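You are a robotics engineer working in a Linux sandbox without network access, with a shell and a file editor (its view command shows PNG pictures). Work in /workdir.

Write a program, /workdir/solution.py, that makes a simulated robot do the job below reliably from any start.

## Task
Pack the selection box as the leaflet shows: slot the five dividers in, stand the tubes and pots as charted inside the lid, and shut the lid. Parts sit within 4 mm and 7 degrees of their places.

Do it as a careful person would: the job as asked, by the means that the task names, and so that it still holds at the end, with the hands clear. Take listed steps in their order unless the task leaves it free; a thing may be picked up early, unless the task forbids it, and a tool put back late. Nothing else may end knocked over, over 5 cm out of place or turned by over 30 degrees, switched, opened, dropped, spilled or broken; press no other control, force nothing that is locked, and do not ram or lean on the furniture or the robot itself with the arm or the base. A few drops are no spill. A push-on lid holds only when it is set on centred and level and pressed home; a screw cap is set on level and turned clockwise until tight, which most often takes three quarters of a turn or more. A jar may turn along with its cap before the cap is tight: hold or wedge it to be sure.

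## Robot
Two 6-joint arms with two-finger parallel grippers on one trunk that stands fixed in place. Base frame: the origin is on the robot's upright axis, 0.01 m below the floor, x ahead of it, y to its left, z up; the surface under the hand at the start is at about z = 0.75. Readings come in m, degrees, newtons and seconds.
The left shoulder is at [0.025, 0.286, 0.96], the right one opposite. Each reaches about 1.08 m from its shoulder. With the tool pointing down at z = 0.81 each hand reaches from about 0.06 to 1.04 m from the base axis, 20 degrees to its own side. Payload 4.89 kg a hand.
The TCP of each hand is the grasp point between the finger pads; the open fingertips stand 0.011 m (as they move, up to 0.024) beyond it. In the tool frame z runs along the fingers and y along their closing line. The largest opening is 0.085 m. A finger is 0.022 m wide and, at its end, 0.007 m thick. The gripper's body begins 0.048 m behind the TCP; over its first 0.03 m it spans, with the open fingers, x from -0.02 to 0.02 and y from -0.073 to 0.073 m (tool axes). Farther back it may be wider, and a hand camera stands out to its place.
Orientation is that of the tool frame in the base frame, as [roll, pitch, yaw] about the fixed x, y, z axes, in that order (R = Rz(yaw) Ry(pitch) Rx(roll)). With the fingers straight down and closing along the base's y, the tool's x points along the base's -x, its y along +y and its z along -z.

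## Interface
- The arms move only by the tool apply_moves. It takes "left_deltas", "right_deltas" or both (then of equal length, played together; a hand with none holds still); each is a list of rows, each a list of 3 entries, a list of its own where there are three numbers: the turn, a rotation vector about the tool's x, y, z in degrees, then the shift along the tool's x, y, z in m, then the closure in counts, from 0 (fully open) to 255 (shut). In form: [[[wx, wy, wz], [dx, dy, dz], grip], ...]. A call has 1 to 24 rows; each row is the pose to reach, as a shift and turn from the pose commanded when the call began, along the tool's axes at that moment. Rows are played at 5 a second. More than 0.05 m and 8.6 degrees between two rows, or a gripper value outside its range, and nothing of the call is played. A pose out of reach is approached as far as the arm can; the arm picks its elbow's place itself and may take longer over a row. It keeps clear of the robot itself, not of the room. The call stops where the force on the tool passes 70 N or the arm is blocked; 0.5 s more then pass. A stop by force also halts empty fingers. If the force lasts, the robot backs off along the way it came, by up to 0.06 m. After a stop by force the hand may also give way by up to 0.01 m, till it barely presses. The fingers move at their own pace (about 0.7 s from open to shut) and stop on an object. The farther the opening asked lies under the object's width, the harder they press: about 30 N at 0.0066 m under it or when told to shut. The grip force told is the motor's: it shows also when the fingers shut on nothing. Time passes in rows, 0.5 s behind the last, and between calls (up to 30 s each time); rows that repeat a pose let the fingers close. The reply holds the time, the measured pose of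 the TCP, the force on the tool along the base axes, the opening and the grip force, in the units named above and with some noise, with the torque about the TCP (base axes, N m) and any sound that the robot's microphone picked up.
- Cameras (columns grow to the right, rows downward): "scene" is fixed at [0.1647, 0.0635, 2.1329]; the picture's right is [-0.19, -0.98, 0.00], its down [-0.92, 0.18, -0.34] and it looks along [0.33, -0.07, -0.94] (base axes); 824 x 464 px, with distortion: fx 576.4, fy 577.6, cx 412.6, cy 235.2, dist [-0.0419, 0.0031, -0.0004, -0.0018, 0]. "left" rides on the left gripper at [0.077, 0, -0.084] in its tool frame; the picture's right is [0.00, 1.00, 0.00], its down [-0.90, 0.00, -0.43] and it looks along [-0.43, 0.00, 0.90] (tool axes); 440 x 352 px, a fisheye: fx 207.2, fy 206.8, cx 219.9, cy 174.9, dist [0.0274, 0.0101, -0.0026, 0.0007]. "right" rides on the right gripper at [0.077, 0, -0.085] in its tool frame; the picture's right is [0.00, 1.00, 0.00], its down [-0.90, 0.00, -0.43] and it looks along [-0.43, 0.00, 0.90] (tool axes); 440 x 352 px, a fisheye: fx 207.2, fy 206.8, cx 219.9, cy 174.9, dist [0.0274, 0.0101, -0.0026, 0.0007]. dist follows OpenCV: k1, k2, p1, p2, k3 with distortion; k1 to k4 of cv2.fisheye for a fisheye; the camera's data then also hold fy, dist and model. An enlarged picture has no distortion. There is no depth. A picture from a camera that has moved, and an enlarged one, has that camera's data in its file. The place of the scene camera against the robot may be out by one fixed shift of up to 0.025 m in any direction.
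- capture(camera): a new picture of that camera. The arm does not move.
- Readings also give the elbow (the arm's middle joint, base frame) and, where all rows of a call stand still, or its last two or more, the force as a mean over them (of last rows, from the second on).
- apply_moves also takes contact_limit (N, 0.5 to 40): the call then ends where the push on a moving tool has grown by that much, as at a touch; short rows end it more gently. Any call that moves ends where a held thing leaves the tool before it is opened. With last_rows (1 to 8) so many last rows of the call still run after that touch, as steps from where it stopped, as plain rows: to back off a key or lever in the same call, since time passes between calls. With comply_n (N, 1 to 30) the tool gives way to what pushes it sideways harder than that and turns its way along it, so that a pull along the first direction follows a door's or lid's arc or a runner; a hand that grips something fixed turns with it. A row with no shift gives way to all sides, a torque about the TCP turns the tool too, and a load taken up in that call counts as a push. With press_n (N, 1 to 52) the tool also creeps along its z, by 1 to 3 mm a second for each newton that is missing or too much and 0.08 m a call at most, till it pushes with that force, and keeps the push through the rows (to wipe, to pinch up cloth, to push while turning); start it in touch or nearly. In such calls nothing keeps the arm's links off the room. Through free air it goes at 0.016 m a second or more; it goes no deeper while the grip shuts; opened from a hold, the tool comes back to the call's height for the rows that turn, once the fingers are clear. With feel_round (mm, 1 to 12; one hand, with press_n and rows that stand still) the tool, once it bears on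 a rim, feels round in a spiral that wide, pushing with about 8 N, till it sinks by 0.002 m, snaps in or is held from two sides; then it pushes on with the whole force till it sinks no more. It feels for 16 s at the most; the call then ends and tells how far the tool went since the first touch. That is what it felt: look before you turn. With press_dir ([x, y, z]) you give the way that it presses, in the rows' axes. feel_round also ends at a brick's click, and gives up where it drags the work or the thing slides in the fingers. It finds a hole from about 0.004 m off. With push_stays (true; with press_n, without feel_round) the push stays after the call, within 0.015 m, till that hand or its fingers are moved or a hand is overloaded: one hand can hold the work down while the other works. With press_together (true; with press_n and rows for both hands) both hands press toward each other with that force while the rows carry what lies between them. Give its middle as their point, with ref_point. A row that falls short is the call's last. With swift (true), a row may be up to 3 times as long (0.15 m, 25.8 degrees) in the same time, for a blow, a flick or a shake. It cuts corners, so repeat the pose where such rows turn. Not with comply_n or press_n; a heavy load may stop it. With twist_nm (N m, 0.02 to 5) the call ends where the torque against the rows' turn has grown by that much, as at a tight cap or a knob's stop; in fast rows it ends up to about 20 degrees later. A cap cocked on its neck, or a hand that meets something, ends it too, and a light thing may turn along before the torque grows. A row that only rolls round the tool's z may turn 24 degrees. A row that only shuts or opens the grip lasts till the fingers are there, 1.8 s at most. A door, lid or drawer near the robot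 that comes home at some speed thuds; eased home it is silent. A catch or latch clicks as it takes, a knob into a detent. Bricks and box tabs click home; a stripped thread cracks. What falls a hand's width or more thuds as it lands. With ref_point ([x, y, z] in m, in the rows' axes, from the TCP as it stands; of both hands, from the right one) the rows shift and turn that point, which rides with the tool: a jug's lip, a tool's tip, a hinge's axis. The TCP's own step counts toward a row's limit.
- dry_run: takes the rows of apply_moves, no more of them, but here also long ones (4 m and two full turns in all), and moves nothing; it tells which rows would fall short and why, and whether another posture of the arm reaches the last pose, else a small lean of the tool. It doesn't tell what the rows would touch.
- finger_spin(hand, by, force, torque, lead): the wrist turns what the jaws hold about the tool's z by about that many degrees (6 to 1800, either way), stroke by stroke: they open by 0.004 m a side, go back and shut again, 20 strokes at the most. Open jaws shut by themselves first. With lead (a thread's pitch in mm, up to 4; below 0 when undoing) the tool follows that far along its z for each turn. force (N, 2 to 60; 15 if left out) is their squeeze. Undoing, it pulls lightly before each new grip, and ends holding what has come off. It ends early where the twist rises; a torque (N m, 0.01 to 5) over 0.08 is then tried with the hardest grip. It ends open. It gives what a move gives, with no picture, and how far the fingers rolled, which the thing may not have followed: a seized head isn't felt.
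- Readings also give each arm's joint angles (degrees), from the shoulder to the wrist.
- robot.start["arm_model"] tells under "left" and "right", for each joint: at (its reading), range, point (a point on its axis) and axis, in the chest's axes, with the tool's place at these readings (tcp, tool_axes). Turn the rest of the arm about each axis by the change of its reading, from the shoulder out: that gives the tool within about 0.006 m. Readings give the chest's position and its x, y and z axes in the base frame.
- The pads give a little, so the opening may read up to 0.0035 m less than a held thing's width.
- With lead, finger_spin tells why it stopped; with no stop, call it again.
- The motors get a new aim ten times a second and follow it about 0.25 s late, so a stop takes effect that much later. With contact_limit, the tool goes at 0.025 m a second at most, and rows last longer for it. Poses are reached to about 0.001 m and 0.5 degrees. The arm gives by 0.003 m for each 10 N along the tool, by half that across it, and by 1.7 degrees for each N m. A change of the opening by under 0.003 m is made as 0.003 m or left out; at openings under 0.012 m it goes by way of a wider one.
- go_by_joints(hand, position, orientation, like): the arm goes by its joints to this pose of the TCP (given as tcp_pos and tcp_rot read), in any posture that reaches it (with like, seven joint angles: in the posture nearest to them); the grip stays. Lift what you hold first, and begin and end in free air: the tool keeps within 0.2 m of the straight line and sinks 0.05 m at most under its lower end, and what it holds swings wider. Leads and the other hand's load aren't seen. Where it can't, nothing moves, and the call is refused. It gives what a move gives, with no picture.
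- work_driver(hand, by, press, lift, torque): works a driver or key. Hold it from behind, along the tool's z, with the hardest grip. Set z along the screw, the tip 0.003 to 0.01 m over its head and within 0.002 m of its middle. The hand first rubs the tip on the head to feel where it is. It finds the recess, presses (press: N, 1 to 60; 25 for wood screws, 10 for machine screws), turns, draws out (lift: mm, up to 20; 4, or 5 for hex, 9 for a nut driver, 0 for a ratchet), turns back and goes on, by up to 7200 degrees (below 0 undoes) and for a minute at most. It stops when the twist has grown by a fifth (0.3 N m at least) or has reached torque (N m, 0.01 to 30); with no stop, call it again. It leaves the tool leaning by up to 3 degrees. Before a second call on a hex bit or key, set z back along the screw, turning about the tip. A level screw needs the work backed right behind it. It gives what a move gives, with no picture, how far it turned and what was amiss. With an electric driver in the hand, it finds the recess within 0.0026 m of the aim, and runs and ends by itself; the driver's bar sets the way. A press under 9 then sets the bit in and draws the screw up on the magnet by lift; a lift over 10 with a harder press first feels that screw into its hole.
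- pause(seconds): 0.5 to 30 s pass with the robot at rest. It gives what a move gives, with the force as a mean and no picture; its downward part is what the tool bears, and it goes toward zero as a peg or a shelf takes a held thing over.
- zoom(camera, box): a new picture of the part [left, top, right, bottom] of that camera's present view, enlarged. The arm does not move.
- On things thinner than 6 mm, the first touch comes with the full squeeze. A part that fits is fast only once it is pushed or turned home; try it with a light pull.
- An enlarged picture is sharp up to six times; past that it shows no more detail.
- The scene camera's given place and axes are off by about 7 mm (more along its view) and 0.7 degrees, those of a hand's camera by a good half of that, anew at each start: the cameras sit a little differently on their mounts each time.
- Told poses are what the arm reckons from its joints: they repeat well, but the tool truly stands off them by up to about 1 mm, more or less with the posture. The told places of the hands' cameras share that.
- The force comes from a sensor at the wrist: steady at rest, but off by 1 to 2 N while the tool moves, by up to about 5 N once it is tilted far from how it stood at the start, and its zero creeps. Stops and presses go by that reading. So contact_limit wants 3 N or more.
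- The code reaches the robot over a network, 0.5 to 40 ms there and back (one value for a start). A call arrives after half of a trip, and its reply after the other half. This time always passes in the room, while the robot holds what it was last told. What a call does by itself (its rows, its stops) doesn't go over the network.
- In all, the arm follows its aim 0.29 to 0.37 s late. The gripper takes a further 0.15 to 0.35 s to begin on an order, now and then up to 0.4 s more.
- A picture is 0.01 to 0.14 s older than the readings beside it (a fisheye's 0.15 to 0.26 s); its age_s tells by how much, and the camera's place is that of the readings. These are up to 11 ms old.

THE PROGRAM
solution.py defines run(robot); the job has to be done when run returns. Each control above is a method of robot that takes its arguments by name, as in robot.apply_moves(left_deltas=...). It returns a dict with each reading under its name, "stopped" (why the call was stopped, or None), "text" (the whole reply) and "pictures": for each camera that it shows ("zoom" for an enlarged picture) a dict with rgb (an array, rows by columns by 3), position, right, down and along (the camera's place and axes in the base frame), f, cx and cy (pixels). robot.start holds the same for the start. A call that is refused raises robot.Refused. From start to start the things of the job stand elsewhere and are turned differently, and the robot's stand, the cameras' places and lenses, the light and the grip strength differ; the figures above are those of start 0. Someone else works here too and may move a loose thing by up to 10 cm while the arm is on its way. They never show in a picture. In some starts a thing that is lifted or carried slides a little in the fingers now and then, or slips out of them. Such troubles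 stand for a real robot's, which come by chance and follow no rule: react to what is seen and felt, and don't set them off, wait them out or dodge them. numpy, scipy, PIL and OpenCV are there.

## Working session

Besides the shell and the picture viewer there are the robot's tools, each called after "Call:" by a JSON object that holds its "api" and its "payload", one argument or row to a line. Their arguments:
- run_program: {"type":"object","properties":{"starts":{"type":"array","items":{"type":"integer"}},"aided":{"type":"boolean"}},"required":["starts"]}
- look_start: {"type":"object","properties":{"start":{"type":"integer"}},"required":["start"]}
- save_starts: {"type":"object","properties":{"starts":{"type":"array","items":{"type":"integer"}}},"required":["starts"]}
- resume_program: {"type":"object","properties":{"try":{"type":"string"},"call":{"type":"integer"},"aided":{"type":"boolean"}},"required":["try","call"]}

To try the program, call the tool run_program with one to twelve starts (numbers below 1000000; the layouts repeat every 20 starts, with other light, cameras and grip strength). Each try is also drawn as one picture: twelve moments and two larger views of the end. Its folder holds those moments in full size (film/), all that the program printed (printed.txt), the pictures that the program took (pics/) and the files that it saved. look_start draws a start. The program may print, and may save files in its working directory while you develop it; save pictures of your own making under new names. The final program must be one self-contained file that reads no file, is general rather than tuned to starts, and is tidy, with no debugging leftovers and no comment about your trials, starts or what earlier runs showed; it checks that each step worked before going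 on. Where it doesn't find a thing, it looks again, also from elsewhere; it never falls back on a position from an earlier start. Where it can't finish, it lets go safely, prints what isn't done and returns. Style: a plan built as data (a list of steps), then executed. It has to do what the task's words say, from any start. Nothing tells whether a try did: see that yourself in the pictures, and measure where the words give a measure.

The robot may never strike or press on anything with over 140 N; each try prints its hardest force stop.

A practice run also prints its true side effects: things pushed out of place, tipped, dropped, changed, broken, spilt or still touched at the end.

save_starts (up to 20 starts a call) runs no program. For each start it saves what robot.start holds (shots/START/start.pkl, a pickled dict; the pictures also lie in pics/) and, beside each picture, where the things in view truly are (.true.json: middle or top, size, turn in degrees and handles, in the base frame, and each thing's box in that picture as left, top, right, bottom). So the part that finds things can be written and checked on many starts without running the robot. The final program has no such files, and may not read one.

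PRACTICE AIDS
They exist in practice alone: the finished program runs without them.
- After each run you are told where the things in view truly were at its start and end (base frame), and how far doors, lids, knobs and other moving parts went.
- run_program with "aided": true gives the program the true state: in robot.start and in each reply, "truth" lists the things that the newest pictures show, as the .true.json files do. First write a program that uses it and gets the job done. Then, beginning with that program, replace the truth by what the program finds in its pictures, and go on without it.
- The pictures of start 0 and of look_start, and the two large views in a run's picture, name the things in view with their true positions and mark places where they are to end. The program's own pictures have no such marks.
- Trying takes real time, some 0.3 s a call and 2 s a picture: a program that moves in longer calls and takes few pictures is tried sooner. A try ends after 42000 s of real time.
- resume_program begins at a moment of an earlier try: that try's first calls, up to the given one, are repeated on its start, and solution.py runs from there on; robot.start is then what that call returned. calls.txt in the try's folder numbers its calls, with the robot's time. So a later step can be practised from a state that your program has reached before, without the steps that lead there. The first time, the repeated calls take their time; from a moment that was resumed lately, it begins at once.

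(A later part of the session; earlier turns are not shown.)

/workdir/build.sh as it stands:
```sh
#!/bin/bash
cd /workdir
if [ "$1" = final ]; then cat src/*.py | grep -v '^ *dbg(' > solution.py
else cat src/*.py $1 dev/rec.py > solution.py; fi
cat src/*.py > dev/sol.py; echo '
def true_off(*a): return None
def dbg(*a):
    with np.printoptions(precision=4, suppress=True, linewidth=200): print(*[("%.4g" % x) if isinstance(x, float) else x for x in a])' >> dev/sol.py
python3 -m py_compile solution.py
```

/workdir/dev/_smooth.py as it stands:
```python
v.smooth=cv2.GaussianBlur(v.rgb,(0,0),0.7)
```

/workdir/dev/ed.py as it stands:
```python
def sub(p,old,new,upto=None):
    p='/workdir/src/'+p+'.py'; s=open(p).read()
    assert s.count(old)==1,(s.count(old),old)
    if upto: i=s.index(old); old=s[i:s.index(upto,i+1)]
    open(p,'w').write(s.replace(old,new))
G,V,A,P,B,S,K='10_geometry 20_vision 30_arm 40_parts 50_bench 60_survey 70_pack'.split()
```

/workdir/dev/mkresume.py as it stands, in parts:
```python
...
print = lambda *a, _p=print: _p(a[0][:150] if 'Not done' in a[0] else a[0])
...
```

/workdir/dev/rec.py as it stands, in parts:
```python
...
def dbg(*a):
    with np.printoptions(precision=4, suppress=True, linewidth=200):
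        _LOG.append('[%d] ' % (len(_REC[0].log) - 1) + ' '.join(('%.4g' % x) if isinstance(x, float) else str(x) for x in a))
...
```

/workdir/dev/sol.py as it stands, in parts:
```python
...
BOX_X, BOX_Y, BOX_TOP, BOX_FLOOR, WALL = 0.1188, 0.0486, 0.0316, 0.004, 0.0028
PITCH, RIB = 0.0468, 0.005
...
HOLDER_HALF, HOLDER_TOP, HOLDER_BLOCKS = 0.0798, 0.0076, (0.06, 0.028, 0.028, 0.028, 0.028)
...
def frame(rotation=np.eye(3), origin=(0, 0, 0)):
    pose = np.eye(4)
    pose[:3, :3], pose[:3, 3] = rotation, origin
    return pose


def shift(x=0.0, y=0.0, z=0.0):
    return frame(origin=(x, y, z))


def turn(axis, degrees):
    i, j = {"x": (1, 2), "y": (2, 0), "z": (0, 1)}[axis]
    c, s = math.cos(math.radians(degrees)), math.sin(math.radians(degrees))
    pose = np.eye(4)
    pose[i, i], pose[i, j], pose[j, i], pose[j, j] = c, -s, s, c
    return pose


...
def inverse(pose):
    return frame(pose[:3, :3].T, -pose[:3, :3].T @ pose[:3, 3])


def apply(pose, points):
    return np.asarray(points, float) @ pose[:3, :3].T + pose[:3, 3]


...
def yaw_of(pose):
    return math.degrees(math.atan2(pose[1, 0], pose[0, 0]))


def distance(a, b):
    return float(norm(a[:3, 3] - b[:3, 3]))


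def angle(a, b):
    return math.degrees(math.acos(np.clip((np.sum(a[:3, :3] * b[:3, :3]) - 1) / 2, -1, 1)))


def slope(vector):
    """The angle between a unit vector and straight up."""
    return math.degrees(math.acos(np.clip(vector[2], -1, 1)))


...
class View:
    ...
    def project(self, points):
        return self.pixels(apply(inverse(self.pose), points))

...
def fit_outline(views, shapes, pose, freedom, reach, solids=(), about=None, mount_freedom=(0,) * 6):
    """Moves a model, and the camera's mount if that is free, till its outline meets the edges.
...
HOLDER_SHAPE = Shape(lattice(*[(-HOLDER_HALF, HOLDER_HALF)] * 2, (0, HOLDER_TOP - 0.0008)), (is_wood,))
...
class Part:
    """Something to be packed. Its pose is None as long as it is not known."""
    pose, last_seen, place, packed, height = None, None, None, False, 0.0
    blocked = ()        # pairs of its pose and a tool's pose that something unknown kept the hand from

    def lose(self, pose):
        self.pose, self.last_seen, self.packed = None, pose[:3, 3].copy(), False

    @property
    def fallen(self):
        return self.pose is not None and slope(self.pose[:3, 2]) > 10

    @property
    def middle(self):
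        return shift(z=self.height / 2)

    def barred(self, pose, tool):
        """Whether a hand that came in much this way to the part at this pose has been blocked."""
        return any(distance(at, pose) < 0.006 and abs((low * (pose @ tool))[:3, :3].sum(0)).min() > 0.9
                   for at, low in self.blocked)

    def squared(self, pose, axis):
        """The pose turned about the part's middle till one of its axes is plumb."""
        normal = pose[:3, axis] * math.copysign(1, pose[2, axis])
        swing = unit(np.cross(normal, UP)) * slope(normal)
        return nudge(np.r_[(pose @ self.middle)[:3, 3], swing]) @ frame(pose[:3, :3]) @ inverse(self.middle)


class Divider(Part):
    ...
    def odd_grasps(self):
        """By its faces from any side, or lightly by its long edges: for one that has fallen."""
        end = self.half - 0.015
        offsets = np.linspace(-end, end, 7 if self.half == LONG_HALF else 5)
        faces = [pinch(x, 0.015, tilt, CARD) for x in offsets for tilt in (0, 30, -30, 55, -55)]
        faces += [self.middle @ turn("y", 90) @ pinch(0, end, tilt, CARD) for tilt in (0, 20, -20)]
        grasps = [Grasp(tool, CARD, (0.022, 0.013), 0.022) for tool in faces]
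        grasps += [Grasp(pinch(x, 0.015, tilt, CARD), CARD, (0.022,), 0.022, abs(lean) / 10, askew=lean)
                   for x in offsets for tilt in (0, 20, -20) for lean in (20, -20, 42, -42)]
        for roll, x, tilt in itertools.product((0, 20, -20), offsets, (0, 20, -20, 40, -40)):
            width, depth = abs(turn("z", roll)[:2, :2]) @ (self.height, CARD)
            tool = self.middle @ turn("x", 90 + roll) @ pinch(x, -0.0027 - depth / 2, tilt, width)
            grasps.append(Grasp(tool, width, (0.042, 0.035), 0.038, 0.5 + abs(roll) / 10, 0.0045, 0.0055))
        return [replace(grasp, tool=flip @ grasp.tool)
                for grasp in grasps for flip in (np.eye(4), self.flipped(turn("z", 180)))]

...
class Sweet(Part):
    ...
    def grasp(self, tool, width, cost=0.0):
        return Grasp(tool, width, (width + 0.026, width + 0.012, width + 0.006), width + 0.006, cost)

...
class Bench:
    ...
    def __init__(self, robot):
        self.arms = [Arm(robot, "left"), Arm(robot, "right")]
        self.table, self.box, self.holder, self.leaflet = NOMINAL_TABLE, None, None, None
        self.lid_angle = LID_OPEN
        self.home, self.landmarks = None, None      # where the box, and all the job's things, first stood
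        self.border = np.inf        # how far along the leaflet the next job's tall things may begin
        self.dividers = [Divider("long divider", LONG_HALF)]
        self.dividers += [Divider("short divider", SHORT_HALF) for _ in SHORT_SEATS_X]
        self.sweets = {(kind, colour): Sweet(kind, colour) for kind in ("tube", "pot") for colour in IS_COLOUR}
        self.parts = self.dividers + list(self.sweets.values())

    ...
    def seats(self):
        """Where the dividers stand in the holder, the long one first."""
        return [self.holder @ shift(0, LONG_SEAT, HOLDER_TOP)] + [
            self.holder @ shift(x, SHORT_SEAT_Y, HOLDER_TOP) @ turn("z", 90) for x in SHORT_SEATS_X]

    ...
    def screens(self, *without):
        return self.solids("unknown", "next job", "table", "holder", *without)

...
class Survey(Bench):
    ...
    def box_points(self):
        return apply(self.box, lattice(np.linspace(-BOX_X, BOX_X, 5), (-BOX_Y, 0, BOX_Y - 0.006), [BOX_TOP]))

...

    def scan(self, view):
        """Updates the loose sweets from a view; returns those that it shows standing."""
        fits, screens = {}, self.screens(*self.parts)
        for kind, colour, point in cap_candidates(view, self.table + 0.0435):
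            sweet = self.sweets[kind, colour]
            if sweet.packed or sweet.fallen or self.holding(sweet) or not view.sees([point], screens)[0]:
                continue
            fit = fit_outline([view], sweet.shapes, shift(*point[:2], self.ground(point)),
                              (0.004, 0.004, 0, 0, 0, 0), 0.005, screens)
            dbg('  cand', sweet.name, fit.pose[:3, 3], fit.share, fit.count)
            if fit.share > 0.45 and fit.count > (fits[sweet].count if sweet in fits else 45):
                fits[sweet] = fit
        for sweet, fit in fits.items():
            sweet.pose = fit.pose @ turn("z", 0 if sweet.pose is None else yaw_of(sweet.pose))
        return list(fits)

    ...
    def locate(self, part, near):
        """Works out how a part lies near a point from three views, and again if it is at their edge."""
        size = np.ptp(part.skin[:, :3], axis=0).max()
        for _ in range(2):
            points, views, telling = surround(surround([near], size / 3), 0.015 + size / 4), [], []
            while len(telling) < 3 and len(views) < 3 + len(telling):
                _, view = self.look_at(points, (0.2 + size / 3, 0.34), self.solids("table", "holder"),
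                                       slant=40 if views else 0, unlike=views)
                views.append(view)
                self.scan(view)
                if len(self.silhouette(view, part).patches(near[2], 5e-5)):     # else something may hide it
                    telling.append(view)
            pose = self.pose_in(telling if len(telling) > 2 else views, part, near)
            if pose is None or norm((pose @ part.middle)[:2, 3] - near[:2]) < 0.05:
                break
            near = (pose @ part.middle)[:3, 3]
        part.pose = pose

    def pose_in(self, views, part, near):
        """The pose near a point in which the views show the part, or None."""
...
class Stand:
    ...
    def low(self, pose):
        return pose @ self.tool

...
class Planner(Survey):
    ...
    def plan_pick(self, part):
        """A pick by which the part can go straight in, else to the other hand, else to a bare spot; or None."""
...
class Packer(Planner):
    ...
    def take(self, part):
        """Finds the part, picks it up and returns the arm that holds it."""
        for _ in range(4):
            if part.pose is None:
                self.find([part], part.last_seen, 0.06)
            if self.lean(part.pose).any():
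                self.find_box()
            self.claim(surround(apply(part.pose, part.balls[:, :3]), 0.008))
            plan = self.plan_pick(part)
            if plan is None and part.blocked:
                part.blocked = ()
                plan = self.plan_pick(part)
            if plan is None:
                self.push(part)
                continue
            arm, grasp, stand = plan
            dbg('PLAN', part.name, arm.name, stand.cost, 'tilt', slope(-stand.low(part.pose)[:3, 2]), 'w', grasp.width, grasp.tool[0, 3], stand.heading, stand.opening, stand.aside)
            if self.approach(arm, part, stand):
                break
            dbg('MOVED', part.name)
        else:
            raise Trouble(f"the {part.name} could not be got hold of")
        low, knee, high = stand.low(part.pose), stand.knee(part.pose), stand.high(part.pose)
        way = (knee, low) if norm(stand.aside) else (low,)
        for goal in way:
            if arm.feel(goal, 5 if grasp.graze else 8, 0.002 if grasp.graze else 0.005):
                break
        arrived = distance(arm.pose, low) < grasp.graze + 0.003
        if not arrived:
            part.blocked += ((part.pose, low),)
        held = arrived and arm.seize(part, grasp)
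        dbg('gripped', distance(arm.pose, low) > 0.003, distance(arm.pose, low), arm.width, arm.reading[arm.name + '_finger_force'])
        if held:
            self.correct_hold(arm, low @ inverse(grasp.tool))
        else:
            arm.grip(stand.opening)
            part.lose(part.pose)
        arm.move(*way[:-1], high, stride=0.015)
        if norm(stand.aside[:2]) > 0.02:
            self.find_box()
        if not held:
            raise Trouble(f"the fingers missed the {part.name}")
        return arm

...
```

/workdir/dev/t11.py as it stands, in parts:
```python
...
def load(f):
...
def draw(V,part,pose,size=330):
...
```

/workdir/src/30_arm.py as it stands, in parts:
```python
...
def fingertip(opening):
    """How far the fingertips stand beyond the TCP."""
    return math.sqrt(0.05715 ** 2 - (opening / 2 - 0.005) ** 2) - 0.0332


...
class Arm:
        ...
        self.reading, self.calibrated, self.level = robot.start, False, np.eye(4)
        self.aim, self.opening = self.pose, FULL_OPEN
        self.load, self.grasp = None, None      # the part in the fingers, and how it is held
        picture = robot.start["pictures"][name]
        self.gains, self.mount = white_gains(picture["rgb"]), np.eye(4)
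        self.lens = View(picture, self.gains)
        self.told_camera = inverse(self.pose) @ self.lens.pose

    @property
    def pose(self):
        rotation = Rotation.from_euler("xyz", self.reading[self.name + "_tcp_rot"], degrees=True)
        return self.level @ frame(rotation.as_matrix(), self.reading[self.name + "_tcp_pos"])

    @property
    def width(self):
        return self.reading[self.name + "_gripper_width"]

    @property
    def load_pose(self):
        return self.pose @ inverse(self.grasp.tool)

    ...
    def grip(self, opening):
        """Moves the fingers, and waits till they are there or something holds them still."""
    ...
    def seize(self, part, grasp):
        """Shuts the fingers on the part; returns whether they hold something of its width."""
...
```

```bash
cd /workdir && awk -F'[][]' '$2>140' runs/046_start124/log.txt | grep -E "LOCATE|PLAN|gripped|refit|FAIL|PUSH" | sed 's/short divider//; s/slot in  4//' | cut -c1-130 | head -40; ls runs/046_start124/locate*
```

```text
[141] gripped False 0.0003618 0.0023 23.6
[143] FAIL slot in  3 the short divider slipped out of the fingers
[155] LOCATE  1968 73.74 TRUE [-0.2  1.1 -0.8] tilt 111
[158] PLAN  left 1.135 tilt 0 w 0.0027 0.021 27.26 0.022 [0. 0. 0.]
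[162] refit  [-0.1363  0.2647] 0.8875 142 TRUE [-1.   0.1  0. ] tilt 0
[165] gripped False 0.0004365 0.0023 22.6
[178] refit  [ 0.3541 -0.0086] 0.8519 92 TRUE [-0.2 -0.3 -0.4] tilt 0
[186] PLAN  left 1.546 tilt 20.85 w 0.02723 0.007968 26.6 0.042 [0. 0. 0.]
[189] refit  [0.1738 0.4607] 0.7812 125 TRUE [-1.   0.3  0.8] tilt 111
[193] gripped True 0.003384 0.0272 18.1
[194] FAIL  the short divider slipped out of the fingers
[206] LOCATE  1862 93.78 TRUE [-0.3 -0.8  0.7] tilt 108
[206] PLAN  left 1.583 tilt 20.46 w 0.02723 0.007968 24.3 0.042 [0. 0. 0.]
[209] refit  [-0.2427  0.1002] 0.7937 127 TRUE [ 0.5 -0.1  0.1] tilt 108
[213] gripped True 0.007028 0.0231 0.2
[215] FAIL  the fingers missed the short divider
[227] LOCATE  1848 88.19 TRUE [-0.5 -1.  -0.8] tilt 108
[227] PLAN  left 3.606 tilt 26.39 w 0.028 -0.03805 29.29 0.035 [0. 0. 0.]
[230] refit  [0.3205 0.2664] 0.8187 131 TRUE [-0.6 -0.   0.5] tilt 108
[232] gripped True 0.01152 0.0352 0
[234] FAIL  the fingers missed the short divider
[246] LOCATE  1834 90.88 TRUE [-0.  -0.5  1.1] tilt 108
[246] PLAN  left 3.611 tilt 26.77 w 0.028 0.007947 18.57 0.035 [0. 0. 0.]
[249] refit  [-0.3363  0.3159] 0.7312 117 TRUE [ 0.4 -0.   0.4] tilt 108
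[252] gripped True 0.006391 0.0237 0
[254] FAIL  the fingers missed the short divider
[266] LOCATE  1861 87.73 TRUE [-1.1 -0.8 -1.2] tilt 108
[266] PLAN  left 2.616 tilt 26.85 w 0.028 -0.02215 18.17 0.042 [0. 0. 0.]
[269] refit  [0.4663 0.5617] 0.6625 106 TRUE [-1.   0.3  0.5] tilt 108
[271] gripped True 0.01373 0.0416 0.2
[273] FAIL  the fingers missed the short divider
[285] LOCATE  1859 86.37 TRUE [ 0.9 -1.1 -0.8] tilt 108
[285] PLAN  left 2.239 tilt 40.39 w 0.02723 0.01497 20.57 0.042 [0. 0. 0.]
[289] refit  [0.2155 0.0554] 0.75 120 TRUE [0.4 0.2 0.7] tilt 108
[292] gripped True 0.006901 0.0224 8.2
[294] FAIL  the fingers missed the short divider
[306] LOCATE  1915 94.28 TRUE [-0.1  1.   0.7] tilt 108
[306] PLAN  left 2.516 tilt 40.59 w 0.02723 0.01497 23.59 0.042 [0. 0. 0.]
[309] refit  [-0.072   0.1035] 0.5375 86 TRUE [-0.1  0.9 -0. ] tilt 108
[312] gripped True 0.005901 0.0227 0.4
runs/046_start124/locate155.pkl
runs/046_start124/locate206.pkl
runs/046_start124/locate227.pkl
runs/046_start124/locate246.pkl
runs/046_start124/locate266.pkl
runs/046_start124/locate285.pkl
runs/046_start124/locate306.pkl
runs/046_start124/locate326.pkl
runs/046_start124/locate346.pkl
runs/046_start124/locate366.pkl
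```

```bash
cd /workdir && python3 dev/t13.py 'runs/046_start124/locate*.pkl' | cut -c1-140; python3 - <<'E'
import sys; sys.path[:0]=['dev','.']
from t11 import *
sol.dbg=lambda *a:None
p,V,part,D=load('runs/046_start124/locate206.pkl'); pose=p.pose_in(V,part,D['near'])
print((inverse(p.holder)@pose@part.middle).round(4))
o=draw(V,part,pose,420); o=np.hstack(o) if isinstance(o,list) else o
cv2.imwrite('/tmp/m.png',o[...,::-1])
print([t for t in D['truth'][-1] if 'short' in t['name'] and t.get('tilt',0)>50], p.table)
E
```

```text
046_124/155 short divider 1.97e+03 108 [0.3 1.3 0.8] t111 | confirm 0.842 404 => 111.1 [-0.2 -0.3  0.7] t111
046_124/206 short divider 1.86e+03 85 [ 0.4 -1.3 -0.8] t108 | confirm 0.729 350 => 108.1 [-0.7  0.1  0.3] t108
046_124/227 short divider 1.85e+03 93.2 [ 0.7 -0.9  0.8] t108 | confirm 0.735 353 => 108.0 [0.2 0.1 0.6] t108
046_124/246 short divider 1.83e+03 88.6 [-0.3 -0.6 -0.9] t108 | confirm 0.758 364 => 107.8 [-0.5 -0.1  0.8] t108
046_124/266 short divider 1.86e+03 92.3 [ 0.2 -0.7  0.9] t108 | confirm 0.721 346 => 107.9 [ 0.4 -0.2  0.8] t108
046_124/285 short divider 1.86e+03 87.4 [ 1.  -0.9 -0.8] t108 | confirm 0.74 355 => 108.2 [0.6 0.2 0.7] t108
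046_124/306 short divider 1.92e+03 95.3 [ 0.1 -0.9  0.6] t108 | confirm 0.61 293 => 103.1 [ 0.2 -0.9  0.1] t108
046_124/326 short divider 1.92e+03 94.5 [-0.1 -1.3  1.3] t108 | confirm 0.615 295 => 102.7 [ 0.4 -1.2  0.9] t108
046_124/346 short divider 1.92e+03 85.1 [ 0.2 -1.6 -1. ] t108 | confirm 0.635 305 => 103.3 [-0.4  0.8  0.8] t108
046_124/366 short divider 1.92e+03 86.3 [ 0.3 -1.2 -0.9] t108 | confirm 0.629 302 => 103.0 [-0.1  1.   0.5] t108
[[ 0.0363  0.3102 -0.95   -0.0079]
 [ 0.9993 -0.0175  0.0324 -0.0357]
 [-0.0065 -0.9505 -0.3107  0.0138]
 [ 0.      0.      0.      1.    ]]
[{'name': 'short divider', 'centre': [0.626, 0.245, 0.745], 'size': [0.09, 0.003, 0.028], 'yaw': 25.0, 'tilt': 108, 'foot_top_z': [0.739, 0.75]}] 0.7313514662169053
```

View /tmp/m.png

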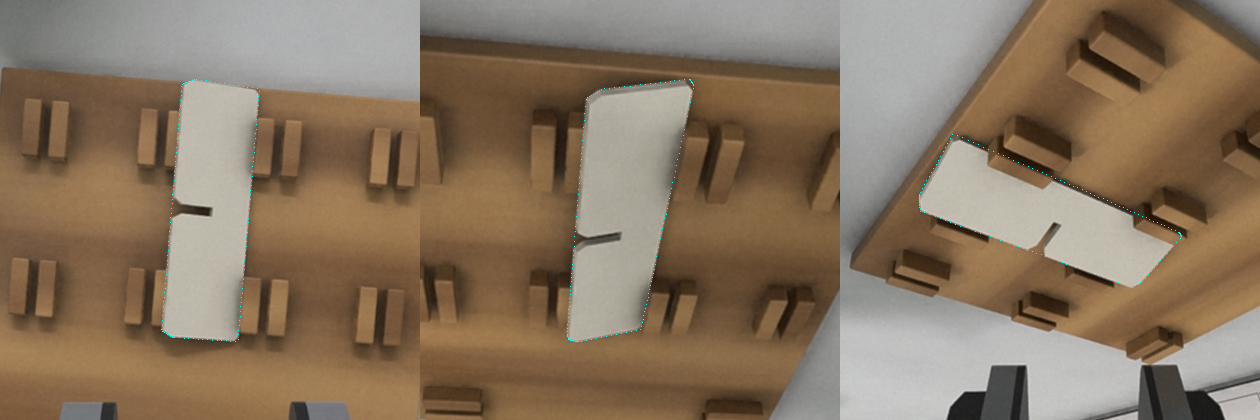

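```bash
cd /workdir && python3 - <<'E'
import sys; sys.path[:0]=['dev','.']
from t11 import *
sol.dbg=lambda *a:None
L=pickle.load(open('runs/046_start124/rec.pkl','rb')); last=None
for i,(n,k,r) in enumerate(L):
    t=[t for t in r.get('truth') or [] if 'holder' in t['name']]
    if t and (t[0]['centre'],t[0]['yaw'])!=last: last=(t[0]['centre'],t[0]['yaw']); print(i,last,t[0]['size'])
p,V,part,D=load('runs/046_start124/locate206.pkl')
print(p.holder[:3,3],yaw_of(p.holder))
for i in (191,192,193,194,211,212,213,232,251,271,291):
    n,k,r=L[i]; P=frame(Rotation.from_euler('xyz',r['left_tcp_rot'],degrees=True).as_matrix(),r['left_tcp_pos'])
    print(i,(apply(inverse(p.holder)@P,(0,0,fingertip(r['left_gripper_width'])))*1e3).round(1),(p.holder[:3,:3].T@P[:3,2]).round(2),r['left_gripper_width'],(p.holder[:3,:3].T@r['left_ft_force']).round(1),(r['stopped'] or '')[:18])
o=[]
for v in V:
    im=np.clip(v.rgb,0,255).astype(np.uint8).copy()
    for seat,x in zip(p.seats(),HOLDER_BLOCKS):
        for side in (-1,1):
            uv=v.project(apply(seat@shift(x*side),np.array([(-.011,-.0085,.01),(.011,-.0085,.01),(.011,.0085,.01),(-.011,.0085,.01)])))
            cv2.polylines(im,[uv.round().astype(np.int32)],True,(0,255,255),1)
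    o.append(cv2.resize(im,(420,420),interpolation=cv2.INTER_AREA))
cv2.imwrite('/tmp/m.png',np.hstack(o)[...,::-1])
E
```

```text
[0.6620793  0.25441139 0.73135147] -62.744976268849776
191 [  4.9 -30.9  12.3] [ 0.02 -0.36 -0.93] 0.042 [-0.3  0.9  2.3] stopped in row 13 
192 [  5.1 -30.6  12.4] [ 0.02 -0.35 -0.93] 0.0272 [0.4 2.4 5.4] 
193 [  5.1 -30.6  12.5] [ 0.02 -0.35 -0.93] 0.0272 [0.5 2.3 5.6] 
194 [  4.  -32.   38.6] [ 0.02 -0.35 -0.93] 0.0224 [0.5 1.2 0.8] stopped in row 4 (
211 [ -7.8 -35.3  12.8] [-0.04 -0.35 -0.94] 0.0424 [-0.1  1.1  3. ] stopped in row 13 
212 [ -7.8 -35.9  14.5] [-0.05 -0.35 -0.93] 0.026 [-0.1  1.1  0.8] stopped in row 2 (
213 [ -7.6 -35.8  14.6] [-0.04 -0.35 -0.93] 0.0231 [-0.1  0.9  3.6] 
232 [-15.2 -66.   24.5] [ 0.3   0.33 -0.9 ] 0.0352 [-0.4 -0.4 -0.8] stopped in row 9 (
251 [-11.8 -34.5  18.8] [ 0.27 -0.36 -0.89] 0.0352 [1.4 1.2 2.1] stopped in row 12 
271 [-18.8 -64.4  27.5] [ 0.27 -0.36 -0.89] 0.0416 [1.3 0.8 2.2] stopped in row 8 (
291 [-11.9 -33.5  16. ] [-0.06 -0.64 -0.76] 0.0416 [0.2 2.5 2.7] stopped in row 13 
```

View /tmp/m.png

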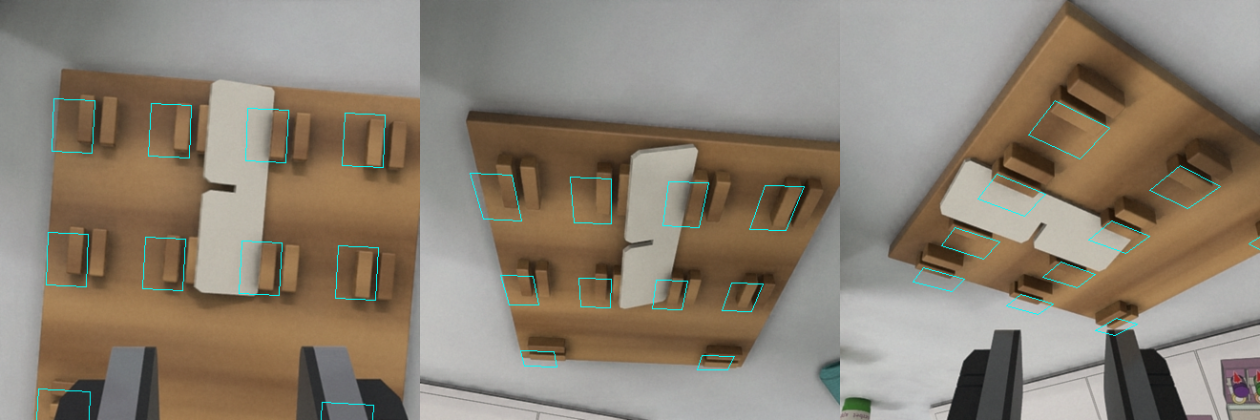

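```bash
cd /workdir && python3 - <<'E'
import sys; sys.path.insert(0,'dev')
from ed import *
sub(S,'''    def scan(self, view):''','''    def track_holder(self, views):
        """Brings the light holder's place, and that of the dividers in it, up to date if the views show it."""
        fit = fit_outline(views, [HOLDER_SHAPE], self.holder, (0.01, 0.01, 0, 0, 0, 5), 0.02, self.screens())
        dbg('track_holder', apply(inverse(self.holder), fit.pose[:3, 3]) * 1e3, angle(self.holder, fit.pose), fit.share, fit.count)
        if fit.share > 0.5 and fit.count > 80:
            for one in self.dividers:
                if one.pose is not None and not one.packed and not one.fallen:
                    one.pose = fit.pose @ inverse(self.holder) @ one.pose
            self.holder = fit.pose

    def scan(self, view):''')
sub(S,'''            pose = self.pose_in(telling if''','''            self.track_holder(views)
            pose = self.pose_in(telling if''')
sub(P,'''    blocked = ()        # pairs of its pose and a tool's pose that something unknown kept the hand from''',
'''    misses = ()     # pairs of its pose and a tool's pose at which the hand did not get hold of it''')
sub(P,'''        """Whether a hand that came in much this way to the part at this pose has been blocked."""''',
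'''        """Whether a hand that came in much this way has missed the part at this pose."""''')
sub(P,'''for at, low in self.blocked)
''','''for at, low in self.misses)
''')
sub(P,'''    def barred(self''','''    @property
    def stuck(self):
        return self.fallen and sum(distance(at, self.pose) < 0.006 for at, _ in self.misses) > 1

    def barred(self''')
sub(K,'''            plan = self.plan_pick(part)
            if plan is None and part.blocked:
                part.blocked = ()
                plan = self.plan_pick(part)
''','''            plan = None if part.stuck else self.plan_pick(part)
            if plan is None and part.misses:
                part.misses = ()
                plan = None if part.fallen else self.plan_pick(part)
''')
sub(K,'''        arrived = distance(arm.pose, low) < grasp.graze + 0.003
        if not arrived:
            part.blocked += ((part.pose, low),)
        held = arrived and arm.seize(part, grasp)
''','''        held = distance(arm.pose, low) < grasp.graze + 0.003 and arm.seize(part, grasp)
''')
sub(K,'''            arm.grip(stand.opening)
            part.lose(part.pose)''','''            arm.grip(stand.opening)
            part.misses += ((part.pose, low),)
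            part.lose(part.pose)''')
E
grep -n "blocked" src/*.py dev/rec.py; python3 dev/mkresume.py 046_start124:197 && ./build.sh dev/e6.py && python3 - <<'E'
import sys; sys.path[:0]=['dev','.']
from t11 import *
out=[]
sol.dbg=lambda *a:out.append(a)
for f in sorted(glob.glob('runs/04[16]*/locate*.pkl')+glob.glob('runs/039*/locate*.pkl')):
    p,V,part,D=load(f); p.track_holder(V); a=out[-1]
    if a[4]>30: print(f[5:].replace('start','').replace('/locate',' '),a[1].round(1),round(a[2],1),round(a[3],2),a[4])
E
sed -n 195,198p runs/046_start124/calls.txt
```

```text
039_160 153.pkl [0.1 0.5 0. ] 0.1 0.71 208
041_191 179.pkl [-1.2  1.2  0. ] 0.1 0.77 173
041_216 126.pkl [-1.6 -0.3  0. ] 0.4 0.77 202
046_124 155.pkl [-0.3  0.5  0. ] 0.1 0.62 177
046_124 206.pkl [-7.6 -1.7  0. ] 2.1 0.75 267
046_124 227.pkl [-10.2  -1.8   0. ] 2.5 0.82 272
046_124 246.pkl [-9.9 -1.2  0. ] 2.5 0.75 253
046_124 266.pkl [-12.   -0.8   0. ] 2.9 0.74 242
046_124 285.pkl [-11.4  -0.1   0. ] 2.8 0.73 241
046_124 306.pkl [-12.3  -0.7   0. ] 2.5 0.8 243
046_124 326.pkl [-9.1 -0.6  0. ] 3.0 0.68 233
046_124 346.pkl [-7.8 -0.2  0. ] 3.5 0.75 268
046_124 366.pkl [-6.7 -0.1  0. ] 3.6 0.75 282
046_133 180.pkl [-0.4 -0.4  0. ] 0.2 0.79 80
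195 340.7 s apply_moves
196 341.7 s pause
197 341.7 s zoom
198 344.8 s apply_moves
```

Call:
{"api": "resume_program", "payload": {
  "try": "046_start124",
  "call": 197,
  "aided": true
}}

```text
start 124: the program ran to its end; ended at 1086 s after 414 calls; force stops 0; side effects: none; picture: runs/047_start124/film.png
truly, at the start (base frame, m): selection box middle [0.497, 0.032, 0.747], turned -1.0 degrees; long divider middle [0.716, 0.283, 0.753], turned -63.0 degrees; short divider middle [0.606, 0.295, 0.753], turned 27.0 degrees; short divider middle [0.625, 0.259, 0.753], turned 27.0 degrees; short divider middle [0.644, 0.223, 0.753], turned 27.0 degrees; short divider middle [0.662, 0.186, 0.753], turned 27.0 degrees; green straw tube middle [0.614, -0.132, 0.753], turned -76.0 degrees; purple straw tube middle [0.837, -0.226, 0.753], turned 83.0 degrees; red straw tube middle [0.746, -0.204, 0.753], turned -165.0 degrees; orange straw tube middle [0.534, -0.346, 0.753], turned 107.0 degrees; yellow straw tube middle [0.531, -0.192, 0.753], turned 159.0 degrees; red sherbet pot middle [0.67, -0.179, 0.753], turned -73.0 degrees; orange sherbet pot middle [0.924, -0.207, 0.753], turned 64.0 degrees; yellow sherbet pot middle [0.696, -0.008, 0.753], turned 121.0 degrees; green sherbet pot middle [0.818, -0.104, 0.753], turned -122.0 degrees; purple sherbet pot middle [0.718, -0.083, 0.753], turned 7.0 degrees
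truly, at the end (base frame, m): selection box middle [0.499, 0.032, 0.747], turned -2.0 degrees; long divider middle [0.499, 0.032, 0.749], turned -2.0 degrees; short divider middle [0.429, 0.034, 0.749], turned 88.0 degrees; short divider middle [0.476, 0.033, 0.749], turned 88.0 degrees; short divider middle [0.569, 0.03, 0.749], turned 88.0 degrees; short divider middle [0.523, 0.031, 0.749], turned 88.0 degrees; green straw tube middle [0.405, 0.058, 0.757], turned -80.0 degrees; purple straw tube middle [0.453, 0.058, 0.757], turned 156.0 degrees; red straw tube middle [0.5, 0.056, 0.757], turned -166.0 degrees; orange straw tube middle [0.547, 0.055, 0.757], turned 106.0 degrees; yellow straw tube middle [0.593, 0.053, 0.757], turned 158.0 degrees; red sherbet pot middle [0.405, 0.012, 0.757], turned -75.0 degrees; orange sherbet pot middle [0.453, 0.011, 0.757], turned 62.0 degrees; yellow sherbet pot middle [0.499, 0.009, 0.757], turned 120.0 degrees; green sherbet pot middle [0.546, 0.008, 0.757], turned -124.0 degrees; purple sherbet pot middle [0.593, 0.006, 0.757], turned 5.0 degrees
slot in short divider 4: the fingers missed the short divider
slot in short divider 4: the fingers missed the short divider
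The box is packed and shut.
```

```bash
cd /workdir && d=$(ls -d runs/047*); awk -F'[][]' '$2<140' $d/log.txt | grep -E "LOCATE|PLAN short|gripped True|FAIL|PUSH|track_h|HAND|ASIDE|PLACED short" | sed 's/short divider//; s/slot in  4//' | cut -c1-130 | head -30
```

```text
[15] track_holder [-7.5307 -1.8021  0.    ] 2.072 0.7669 273
[15] LOCATE  1887 101.8 TRUE [-0.6  0.3  0.6] tilt 108
[15] PLAN  left 1.569 tilt 20.55 w 0.02723 0.007968 24.19 0.042 [0. 0. 0.]
[21] gripped True 0.007342 0.0237 0.1
[23] FAIL  the fingers missed the short divider
[35] track_holder [-3.9611  0.5405  0.    ] 0.3229 0.6309 241
[35] LOCATE  1690 108 TRUE [ 0.9  0.6 -0.1] tilt 109
[35] PUSH  left [-0.0454 -0.021   0.    ]
[58] track_holder [ 0.4459 -2.143   0.    ] 0.02221 0.8874 331
[58] LOCATE  1844 71.81 TRUE [0.8 1.1 0.3] tilt 109
[58] PLAN  left 1.505 tilt 20.16 w 0.02723 0.007082 23.02 0.042 [0. 0. 0.]
[64] gripped True 0.004942 0.0227 0.2
[66] FAIL  the fingers missed the short divider
[78] track_holder [-7.9985  1.1798  0.    ] 0.6636 0.6273 239
[78] LOCATE  955.4 178.9 TRUE None
[78] PLAN  left 0.8196 tilt 0.2362 w 0.0027 -0.0301 22.66 0.022 [0. 0. 0.]
[85] HANDOVER left [ 0.52   -0.09    0.9714] [0.0239 0.     0.0376]
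[130] PLACED  [ 1.1 -0.1 -0.4] tilt 0 True
```

```bash
cd /workdir && python3 - <<'E'
import sys; sys.path.insert(0,'dev')
from ed import *
sub(P,'''        for roll, x, tilt in itertools.product((0, 20, -20), offsets, (0, 20, -20, 40, -40)):
''','''        places = list(itertools.product(offsets, (20, -20, 40, -40)))
        places += [(x, 0) for x in np.linspace(-end, end, 13)]      # close enough to go between the holder's blocks
        for roll, (x, tilt) in itertools.product((0, 20, -20), places):
''')
E
./build.sh dev/e6.py; python3 - <<'E'
import sys,time; sys.path[:0]=['dev','.']
from t11 import *
sol.dbg=lambda *a:None
for f in sorted(glob.glob('runs/04[167]*/locate*.pkl')+glob.glob('runs/039*/locate*.pkl')):
    p,V,part,D=load(f)
    if 'divider' not in part.name or ('046_start124' in f and int(f[-7:-4])>210): continue
    p.track_holder(V); part.pose=p.pose_in(V,part,D['near'])
    if part.pose is None: continue
    p.landmarks=np.array([x.pose[:3,3] for x in p.parts if x.pose is not None]+list(p.box_points())+[p.holder[:3,3]]); part.place=shift(z=BOX_FLOOR) if part.half>0.1 else shift(1.5*PITCH,0,BOX_FLOOR)@turn('z',90)
    t=time.time(); pl=p.plan_pick(part)
    print(f[5:].replace('start','').replace('/locate',' '),part.name[:5],round(slope(part.pose[:3,2])),pl and (round(pl[1].width,4),round(apply(pl[1].tool,(0,0,.02))[0],4),round(slope(-pl[2].low(part.pose)[:3,2]))),round(time.time()-t,1),'s')
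E
```

```text
039_160 153.pkl short 1 (0.0027, np.float64(0.021), 1) 0.3 s
041_191 179.pkl short 6 (0.0027, np.float64(0.0205), 9) 0.2 s
041_216 126.pkl short 0 (0.0027, np.float64(0.0215), 7) 0.3 s
046_124 155.pkl short 111 (np.float64(0.0272), np.float64(0.005), 1) 3.2 s
046_124 206.pkl short 108 (np.float64(0.0272), np.float64(0.005), 2) 2.9 s
046_133 180.pkl short 90 (np.float64(0.028), np.float64(-0.0201), 0) 1.4 s
047_124 15.pkl short 108 (np.float64(0.0272), np.float64(0.005), 2) 2.9 s
047_124 35.pkl short 109 (np.float64(0.0272), np.float64(0.005), 1) 2.8 s
047_124 58.pkl short 109 (np.float64(0.0272), np.float64(0.01), 1) 2.5 s
047_124 78.pkl short 180 (0.0027, np.float64(-0.0301), 0) 0.4 s
```

Call:
{"api": "resume_program", "payload": {
  "try": "046_start124",
  "call": 197,
  "aided": true
}}

```text
start 124: the program ran to its end; ended at 1379 s after 560 calls; force stops 0; side effects: none; picture: runs/048_start124/film.png
truly, at the start (base frame, m): selection box middle [0.497, 0.032, 0.747], turned -1.0 degrees; long divider middle [0.716, 0.283, 0.753], turned -63.0 degrees; short divider middle [0.606, 0.295, 0.753], turned 27.0 degrees; short divider middle [0.625, 0.259, 0.753], turned 27.0 degrees; short divider middle [0.644, 0.223, 0.753], turned 27.0 degrees; short divider middle [0.662, 0.186, 0.753], turned 27.0 degrees; green straw tube middle [0.614, -0.132, 0.753], turned -76.0 degrees; purple straw tube middle [0.837, -0.226, 0.753], turned 83.0 degrees; red straw tube middle [0.746, -0.204, 0.753], turned -165.0 degrees; orange straw tube middle [0.534, -0.346, 0.753], turned 107.0 degrees; yellow straw tube middle [0.531, -0.192, 0.753], turned 159.0 degrees; red sherbet pot middle [0.67, -0.179, 0.753], turned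 -73.0 degrees; orange sherbet pot middle [0.924, -0.207, 0.753], turned 64.0 degrees; yellow sherbet pot middle [0.696, -0.008, 0.753], turned 121.0 degrees; green sherbet pot middle [0.818, -0.104, 0.753], turned -122.0 degrees; purple sherbet pot middle [0.718, -0.083, 0.753], turned 7.0 degrees
truly, at the end (base frame, m): selection box middle [0.499, 0.031, 0.747], turned -2.0 degrees; long divider middle [0.499, 0.031, 0.749], turned -2.0 degrees; short divider middle [0.429, 0.034, 0.749], turned 88.0 degrees; short divider middle [0.476, 0.032, 0.749], turned 88.0 degrees; short divider middle [0.57, 0.029, 0.749], turned -92.0 degrees; short divider middle [0.523, 0.03, 0.749], turned 88.0 degrees; green straw tube middle [0.406, 0.057, 0.757], turned -79.0 degrees; purple straw tube middle [0.453, 0.057, 0.757], turned -51.0 degrees; red straw tube middle [0.5, 0.055, 0.757], turned -166.0 degrees; orange straw tube middle [0.547, 0.054, 0.757], turned 106.0 degrees; yellow straw tube middle [0.594, 0.053, 0.757], turned 157.0 degrees; red sherbet pot middle [0.404, 0.011, 0.757], turned -87.0 degrees; orange sherbet pot middle [0.452, 0.009, 0.757], turned 73.0 degrees; yellow sherbet pot middle [0.498, 0.008, 0.757], turned 120.0 degrees; green sherbet pot middle [0.546, 0.006, 0.757], turned -124.0 degrees; purple sherbet pot middle [0.592, 0.005, 0.757], turned 5.0 degrees
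slot in short divider 4: the fingers missed the short divider
slot in short divider 4: the fingers missed the short divider
slot in short divider 4: the fingers missed the short divider
slot in short divider 4: the short divider slipped out of the fingers
slot in short divider 4: the fingers missed the short divider
fill cell 2 of the back row: the box is not where it seemed to be
The box is packed and shut.
```

```bash
cd /workdir && d=$(ls -d runs/048*); awk -F'[][]' '$2<140' $d/log.txt | grep -E "LOCATE|PLAN short|gripped True|FAIL|PUSH|track_h|HAND|ASIDE|PLACED short" | sed 's/short divider//; s/slot in  4//' | cut -c1-130 | head -30
```

```text
[15] track_holder [-7.6762 -1.7268  0.    ] 2.077 0.7219 257
[15] LOCATE  1885 74.59 TRUE [ 0.5  1.2 -0.3] tilt 108
[15] PLAN  left 0.9384 tilt 1.633 w 0.02723 0.005017 25.23 0.042 [0. 0. 0.]
[23] gripped True 0.006085 0.0237 0
[25] FAIL  the fingers missed the short divider
[37] track_holder [-3.025   2.1077  0.    ] 0.155 0.808 303
[37] LOCATE  1681 107.2 TRUE [-0.9  0.6  0.9] tilt 108
[37] PLAN  left 2.203 tilt 40.19 w 0.02723 0.01497 20.94 0.042 [0. 0. 0.]
[43] gripped True 0.005074 0.0224 0.9
[45] FAIL  the fingers missed the short divider
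[57] track_holder [-10.232   -1.0415   0.    ] 0.1658 0.5879 184
[57] LOCATE  2001 72.84 TRUE [ 0.3 -0.4 -0.8] tilt 115
[57] PLAN  left 2.477 tilt 19.81 w 0.028 0.005017 25.89 0.042 [0. 0. 0.]
[63] gripped True 0.003872 0.0237 0.1
[65] FAIL  the fingers missed the short divider
[77] track_holder [-1.1743  0.322   0.    ] 0.06139 0.7554 278
[77] LOCATE  1691 71.63 TRUE [ 0.5 -0.2 -1.4] tilt 111
[77] PLAN  left 1.547 tilt 19.99 w 0.02723 0.007968 23.24 0.042 [0. 0. 0.]
[84] gripped True 0.004297 0.0272 18.5
[85] FAIL  the short divider slipped out of the fingers
[97] track_holder [2.3796 0.3406 0.    ] 0.7792 0.7592 290
[97] LOCATE  1894 103.5 TRUE [-0.3  0.7  0.4] tilt 108
[97] PLAN  left 1.59 tilt 20.63 w 0.02723 0.007968 23.34 0.042 [0. 0. 0.]
[104] gripped True 0.007147 0.0227 0.1
[106] FAIL  the fingers missed the short divider
[118] track_holder [-3.5433  0.6128  0.    ] 0.4452 0.776 298
[118] LOCATE  1686 71.82 TRUE [-0.5 -0.8 -0.2] tilt 109
[118] PUSH  left [-0.0457 -0.0204  0.    ]
```

```bash
cd /workdir && python3 - <<'E'
import sys; sys.path[:0]=['dev','.']
from t11 import *
sol.dbg=lambda *a:None
L=pickle.load(open('runs/048_start124/rec.pkl','rb'))
p,V,part,D=load('runs/048_start124/locate15.pkl'); p.track_holder(V); Hi=inverse(p.holder)
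for i in (19,20,21,22,23,24,25,81,82,83,84,85):
    n,k,r=L[i]
    if 'left_tcp_rot' not in r: continue
    P=frame(Rotation.from_euler('xyz',r['left_tcp_rot'],degrees=True).as_matrix(),r['left_tcp_pos'])
    t=[t for t in r.get('truth') or [] if 'short' in t['name'] and t.get('tilt',0)>20]
    print(i,(apply(Hi@P,(0,0,fingertip(r['left_gripper_width'])))*1e3).round(1),r['left_gripper_width'],r['left_finger_force'],(p.holder[:3,:3].T@r['left_ft_force']).round(1),(r['stopped'] or '')[30:60],t and ((apply(Hi,t[0]['centre'])*1e3).round(),t[0]['tilt']))
E
awk -F'[][]' '$2>118' runs/048_start124/log.txt | grep -E "LOCATE|PLAN short|gripped True|FAIL|PUSH|track_h|HAND|ASIDE|PLACED short|search|BOX" | sed 's/short divider//; s/slot in  4//' | cut -c1-130 | head -30
```

```text
19 [  1.2 -28.8  31.7] 0.0424 0.1 [-0.8  0.2  0.3]  (array([  1., -35.,  14.]), 108)
20 [  0.6 -28.6   8.9] 0.0428 0.0 [-0.9 -1.1  4.2]  (array([  1., -35.,  14.]), 108)
21 [  1.2 -28.3   8.8] 0.0324 0.0 [-0.5  0.2  0.3] the held thing left the tool;  (array([  0., -33.,  14.]), 110)
22 [  2.2 -27.7  11.6] 0.0185 5.6 [ 1.2 -0.9 10.3]  (array([ -2., -32.,  14.]), 109)
23 [  1.5 -27.9  10.8] 0.0237 0.0 [ 0.5 -0.3  2.6] the held thing left the tool;  (array([ -2., -32.,  14.]), 108)
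24 [  1.5 -27.9  12.8] 0.0424 0.1 [-0.2  0.1  0.2]  (array([ -2., -32.,  14.]), 108)
25 [  2.3 -28.1  56.5] 0.0424 0.1 [-0.8  0.2 -0.1]  (array([ -2., -32.,  14.]), 108)
81 [-10.2 -32.1  33.9] 0.0424 0.0 [0.5 1.  1.3]  (array([-10., -33.,  14.]), 111)
82 [-10.  -32.2  12.8] 0.0424 0.1 [-0.   0.7  2.1]  the force on the tool changed (array([-10., -33.,  14.]), 111)
83 [ -9.9 -32.4  12.7] 0.0272 17.7 [0.6 1.3 6. ]  (array([-10., -33.,  14.]), 111)
84 [ -9.9 -32.4  12.7] 0.0272 18.5 [0.5 0.8 5.6]  (array([-10., -33.,  14.]), 111)
85 [-10.5 -32.7  36.6] 0.0192 0.0 [0.7 1.  0.6] the held thing left the tool;  (array([-12., -33.,  14.]), 108)
[141] track_holder [ 0.0774 -4.6841  0.    ] 0.3542 0.8711 331
[141] LOCATE  2079 89.39 TRUE [-2.   0.2  0.4] tilt 90
[141] PLAN  left 0.8 tilt 0 w 0.028 -0.0301 19.05 0.042 [0. 0. 0.]
[148] gripped True 0.003301 0.0283 19.8
[149] HANDOVER left [0.72   0.11   0.8114] [0.0239 0.     0.0376]
[178] BOX MOVED?
[185] search box [0.5  0.03] -4 0.8658
[196] PLACED  [-1.6 -3.3 -0.4] tilt 0 True
[207] BOX MOVED?
[214] search box [0.5  0.03] -4 0.8798
[229] BOX MOVED?
[236] search box [0.5  0.03] -4 0.8406
[270] BOX MOVED?
[277] search box [0.5  0.03] -4 0.8326
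[281] FAIL fill cell 2 of the back row the box is not where it seemed to be
[284] BOX MOVED?
[298] BOX MOVED?
[305] search box [0.5  0.03] -4 0.7907
[436] BOX MOVED?
[443] search box [0.5  0.03] -4 0.5535
[458] BOX MOVED?
[465] search box [0.5   0.034] -4 0.4968
```

```bash
cd /workdir && python3 - <<'E'
import sys; sys.path[:0]=['dev','.']
from t11 import *
sol.dbg=lambda *a:None
for run,c,rng in (('047',35,range(36,46)),('048',118,range(119,129))):
  L=pickle.load(open(f'runs/{run}_start124/rec.pkl','rb'))
  p,V,part,D=load(f'runs/{run}_start124/locate{c}.pkl'); p.track_holder(V); Hi=inverse(p.holder)
  for i in rng:
    n,k,r=L[i]
    if 'left_tcp_rot' not in r or n=='pause': continue
    P=frame(Rotation.from_euler('xyz',r['left_tcp_rot'],degrees=True).as_matrix(),r['left_tcp_pos'])
    t=[t for t in r.get('truth') or [] if 'short' in t['name'] and t.get('tilt',0)>20]
    tip=apply(Hi@P,(0,0,fingertip(r['left_gripper_width'])))*1e3
    if tip[2]<70: print(i,tip.round(1),(Hi@P)[:3,1].round(1),(Hi@P)[:3,2].round(1),(p.holder[:3,:3].T@r['left_ft_force']).round(1),(r['stopped'] or '')[30:50],t and ((apply(Hi,t[0]['centre'])*1e3).round(),t[0]['tilt']))
E
```

```text
37 [ 2.8 29.4 65.5] [1. 0. 0.] [ 0.  -0.4 -0.9] [0.4 1.3 1.6]  (array([  2., -34.,  14.]), 109)
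39 [ 1.9 29.7 40.5] [1. 0. 0.] [ 0.  -0.4 -0.9] [0.1 1.  1.4]  (array([  2., -34.,  14.]), 109)
40 [ 2.3 29.9 15.3] [1. 0. 0.] [ 0.  -0.4 -0.9] [0.3 0.9 1.5]  (array([  2., -34.,  14.]), 109)
41 [ 1.9  4.5 16.1] [ 1. -0.  0.] [ 0.  -0.4 -0.9] [0.  1.5 1.3]  the force on the to (array([  2., -41.,  14.]), 109)
42 [ 1.9  4.9 66. ] [1. 0. 0.] [ 0.  -0.4 -0.9] [0.2 1.6 1.3]  (array([  2., -41.,  14.]), 109)
120 [ 2.4 29.2 65.1] [1. 0. 0.] [ 0.  -0.4 -0.9] [0.4 0.9 1.5]  (array([  2., -34.,  14.]), 109)
122 [ 2.3 29.  39.8] [1. 0. 0.] [ 0.  -0.4 -0.9] [0.4 1.1 1.9]  (array([  2., -34.,  14.]), 109)
123 [ 2.5 30.  16.2] [1. 0. 0.] [ 0.  -0.4 -0.9] [0.1 0.7 1.8]  (array([  2., -34.,  14.]), 109)
124 [ 2.1  4.4 16.4] [1. 0. 0.] [ 0.  -0.4 -0.9] [-0.3  1.5  1.8]  the force on the to (array([ -1., -38.,  21.]), 110)
125 [ 2.6  4.8 65.6] [1. 0. 0.] [ 0.  -0.4 -0.9] [0.3 0.7 1.4]  (array([ -0., -39.,  17.]), 90)
```

```bash
cd /workdir && python3 - <<'E'
import sys; sys.path.insert(0,'dev')
from ed import *
sub(P,'''        return self.fallen and sum(distance(at, self.pose) < 0.006 for at, _ in self.misses) > 1''',
'''        """Whether it has fallen and been missed twice about where it lies."""
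        return self.fallen and sum(distance(at, self.pose) < 0.025 for at, _ in self.misses) > 1''')
E
./build.sh final && awk 'length>120' solution.py | wc -l && grep -nE "dbg|true_off|truth|pickle|open\(" solution.py; python3 -m pyflakes solution.py 2>&1 | head; wc -l solution.py; cp solution.py dev/final_c.py; rm -rf dev/src_c; cp -r src dev/src_c
```

```text
0
python3.13: No module named pyflakes
2087 solution.py
```

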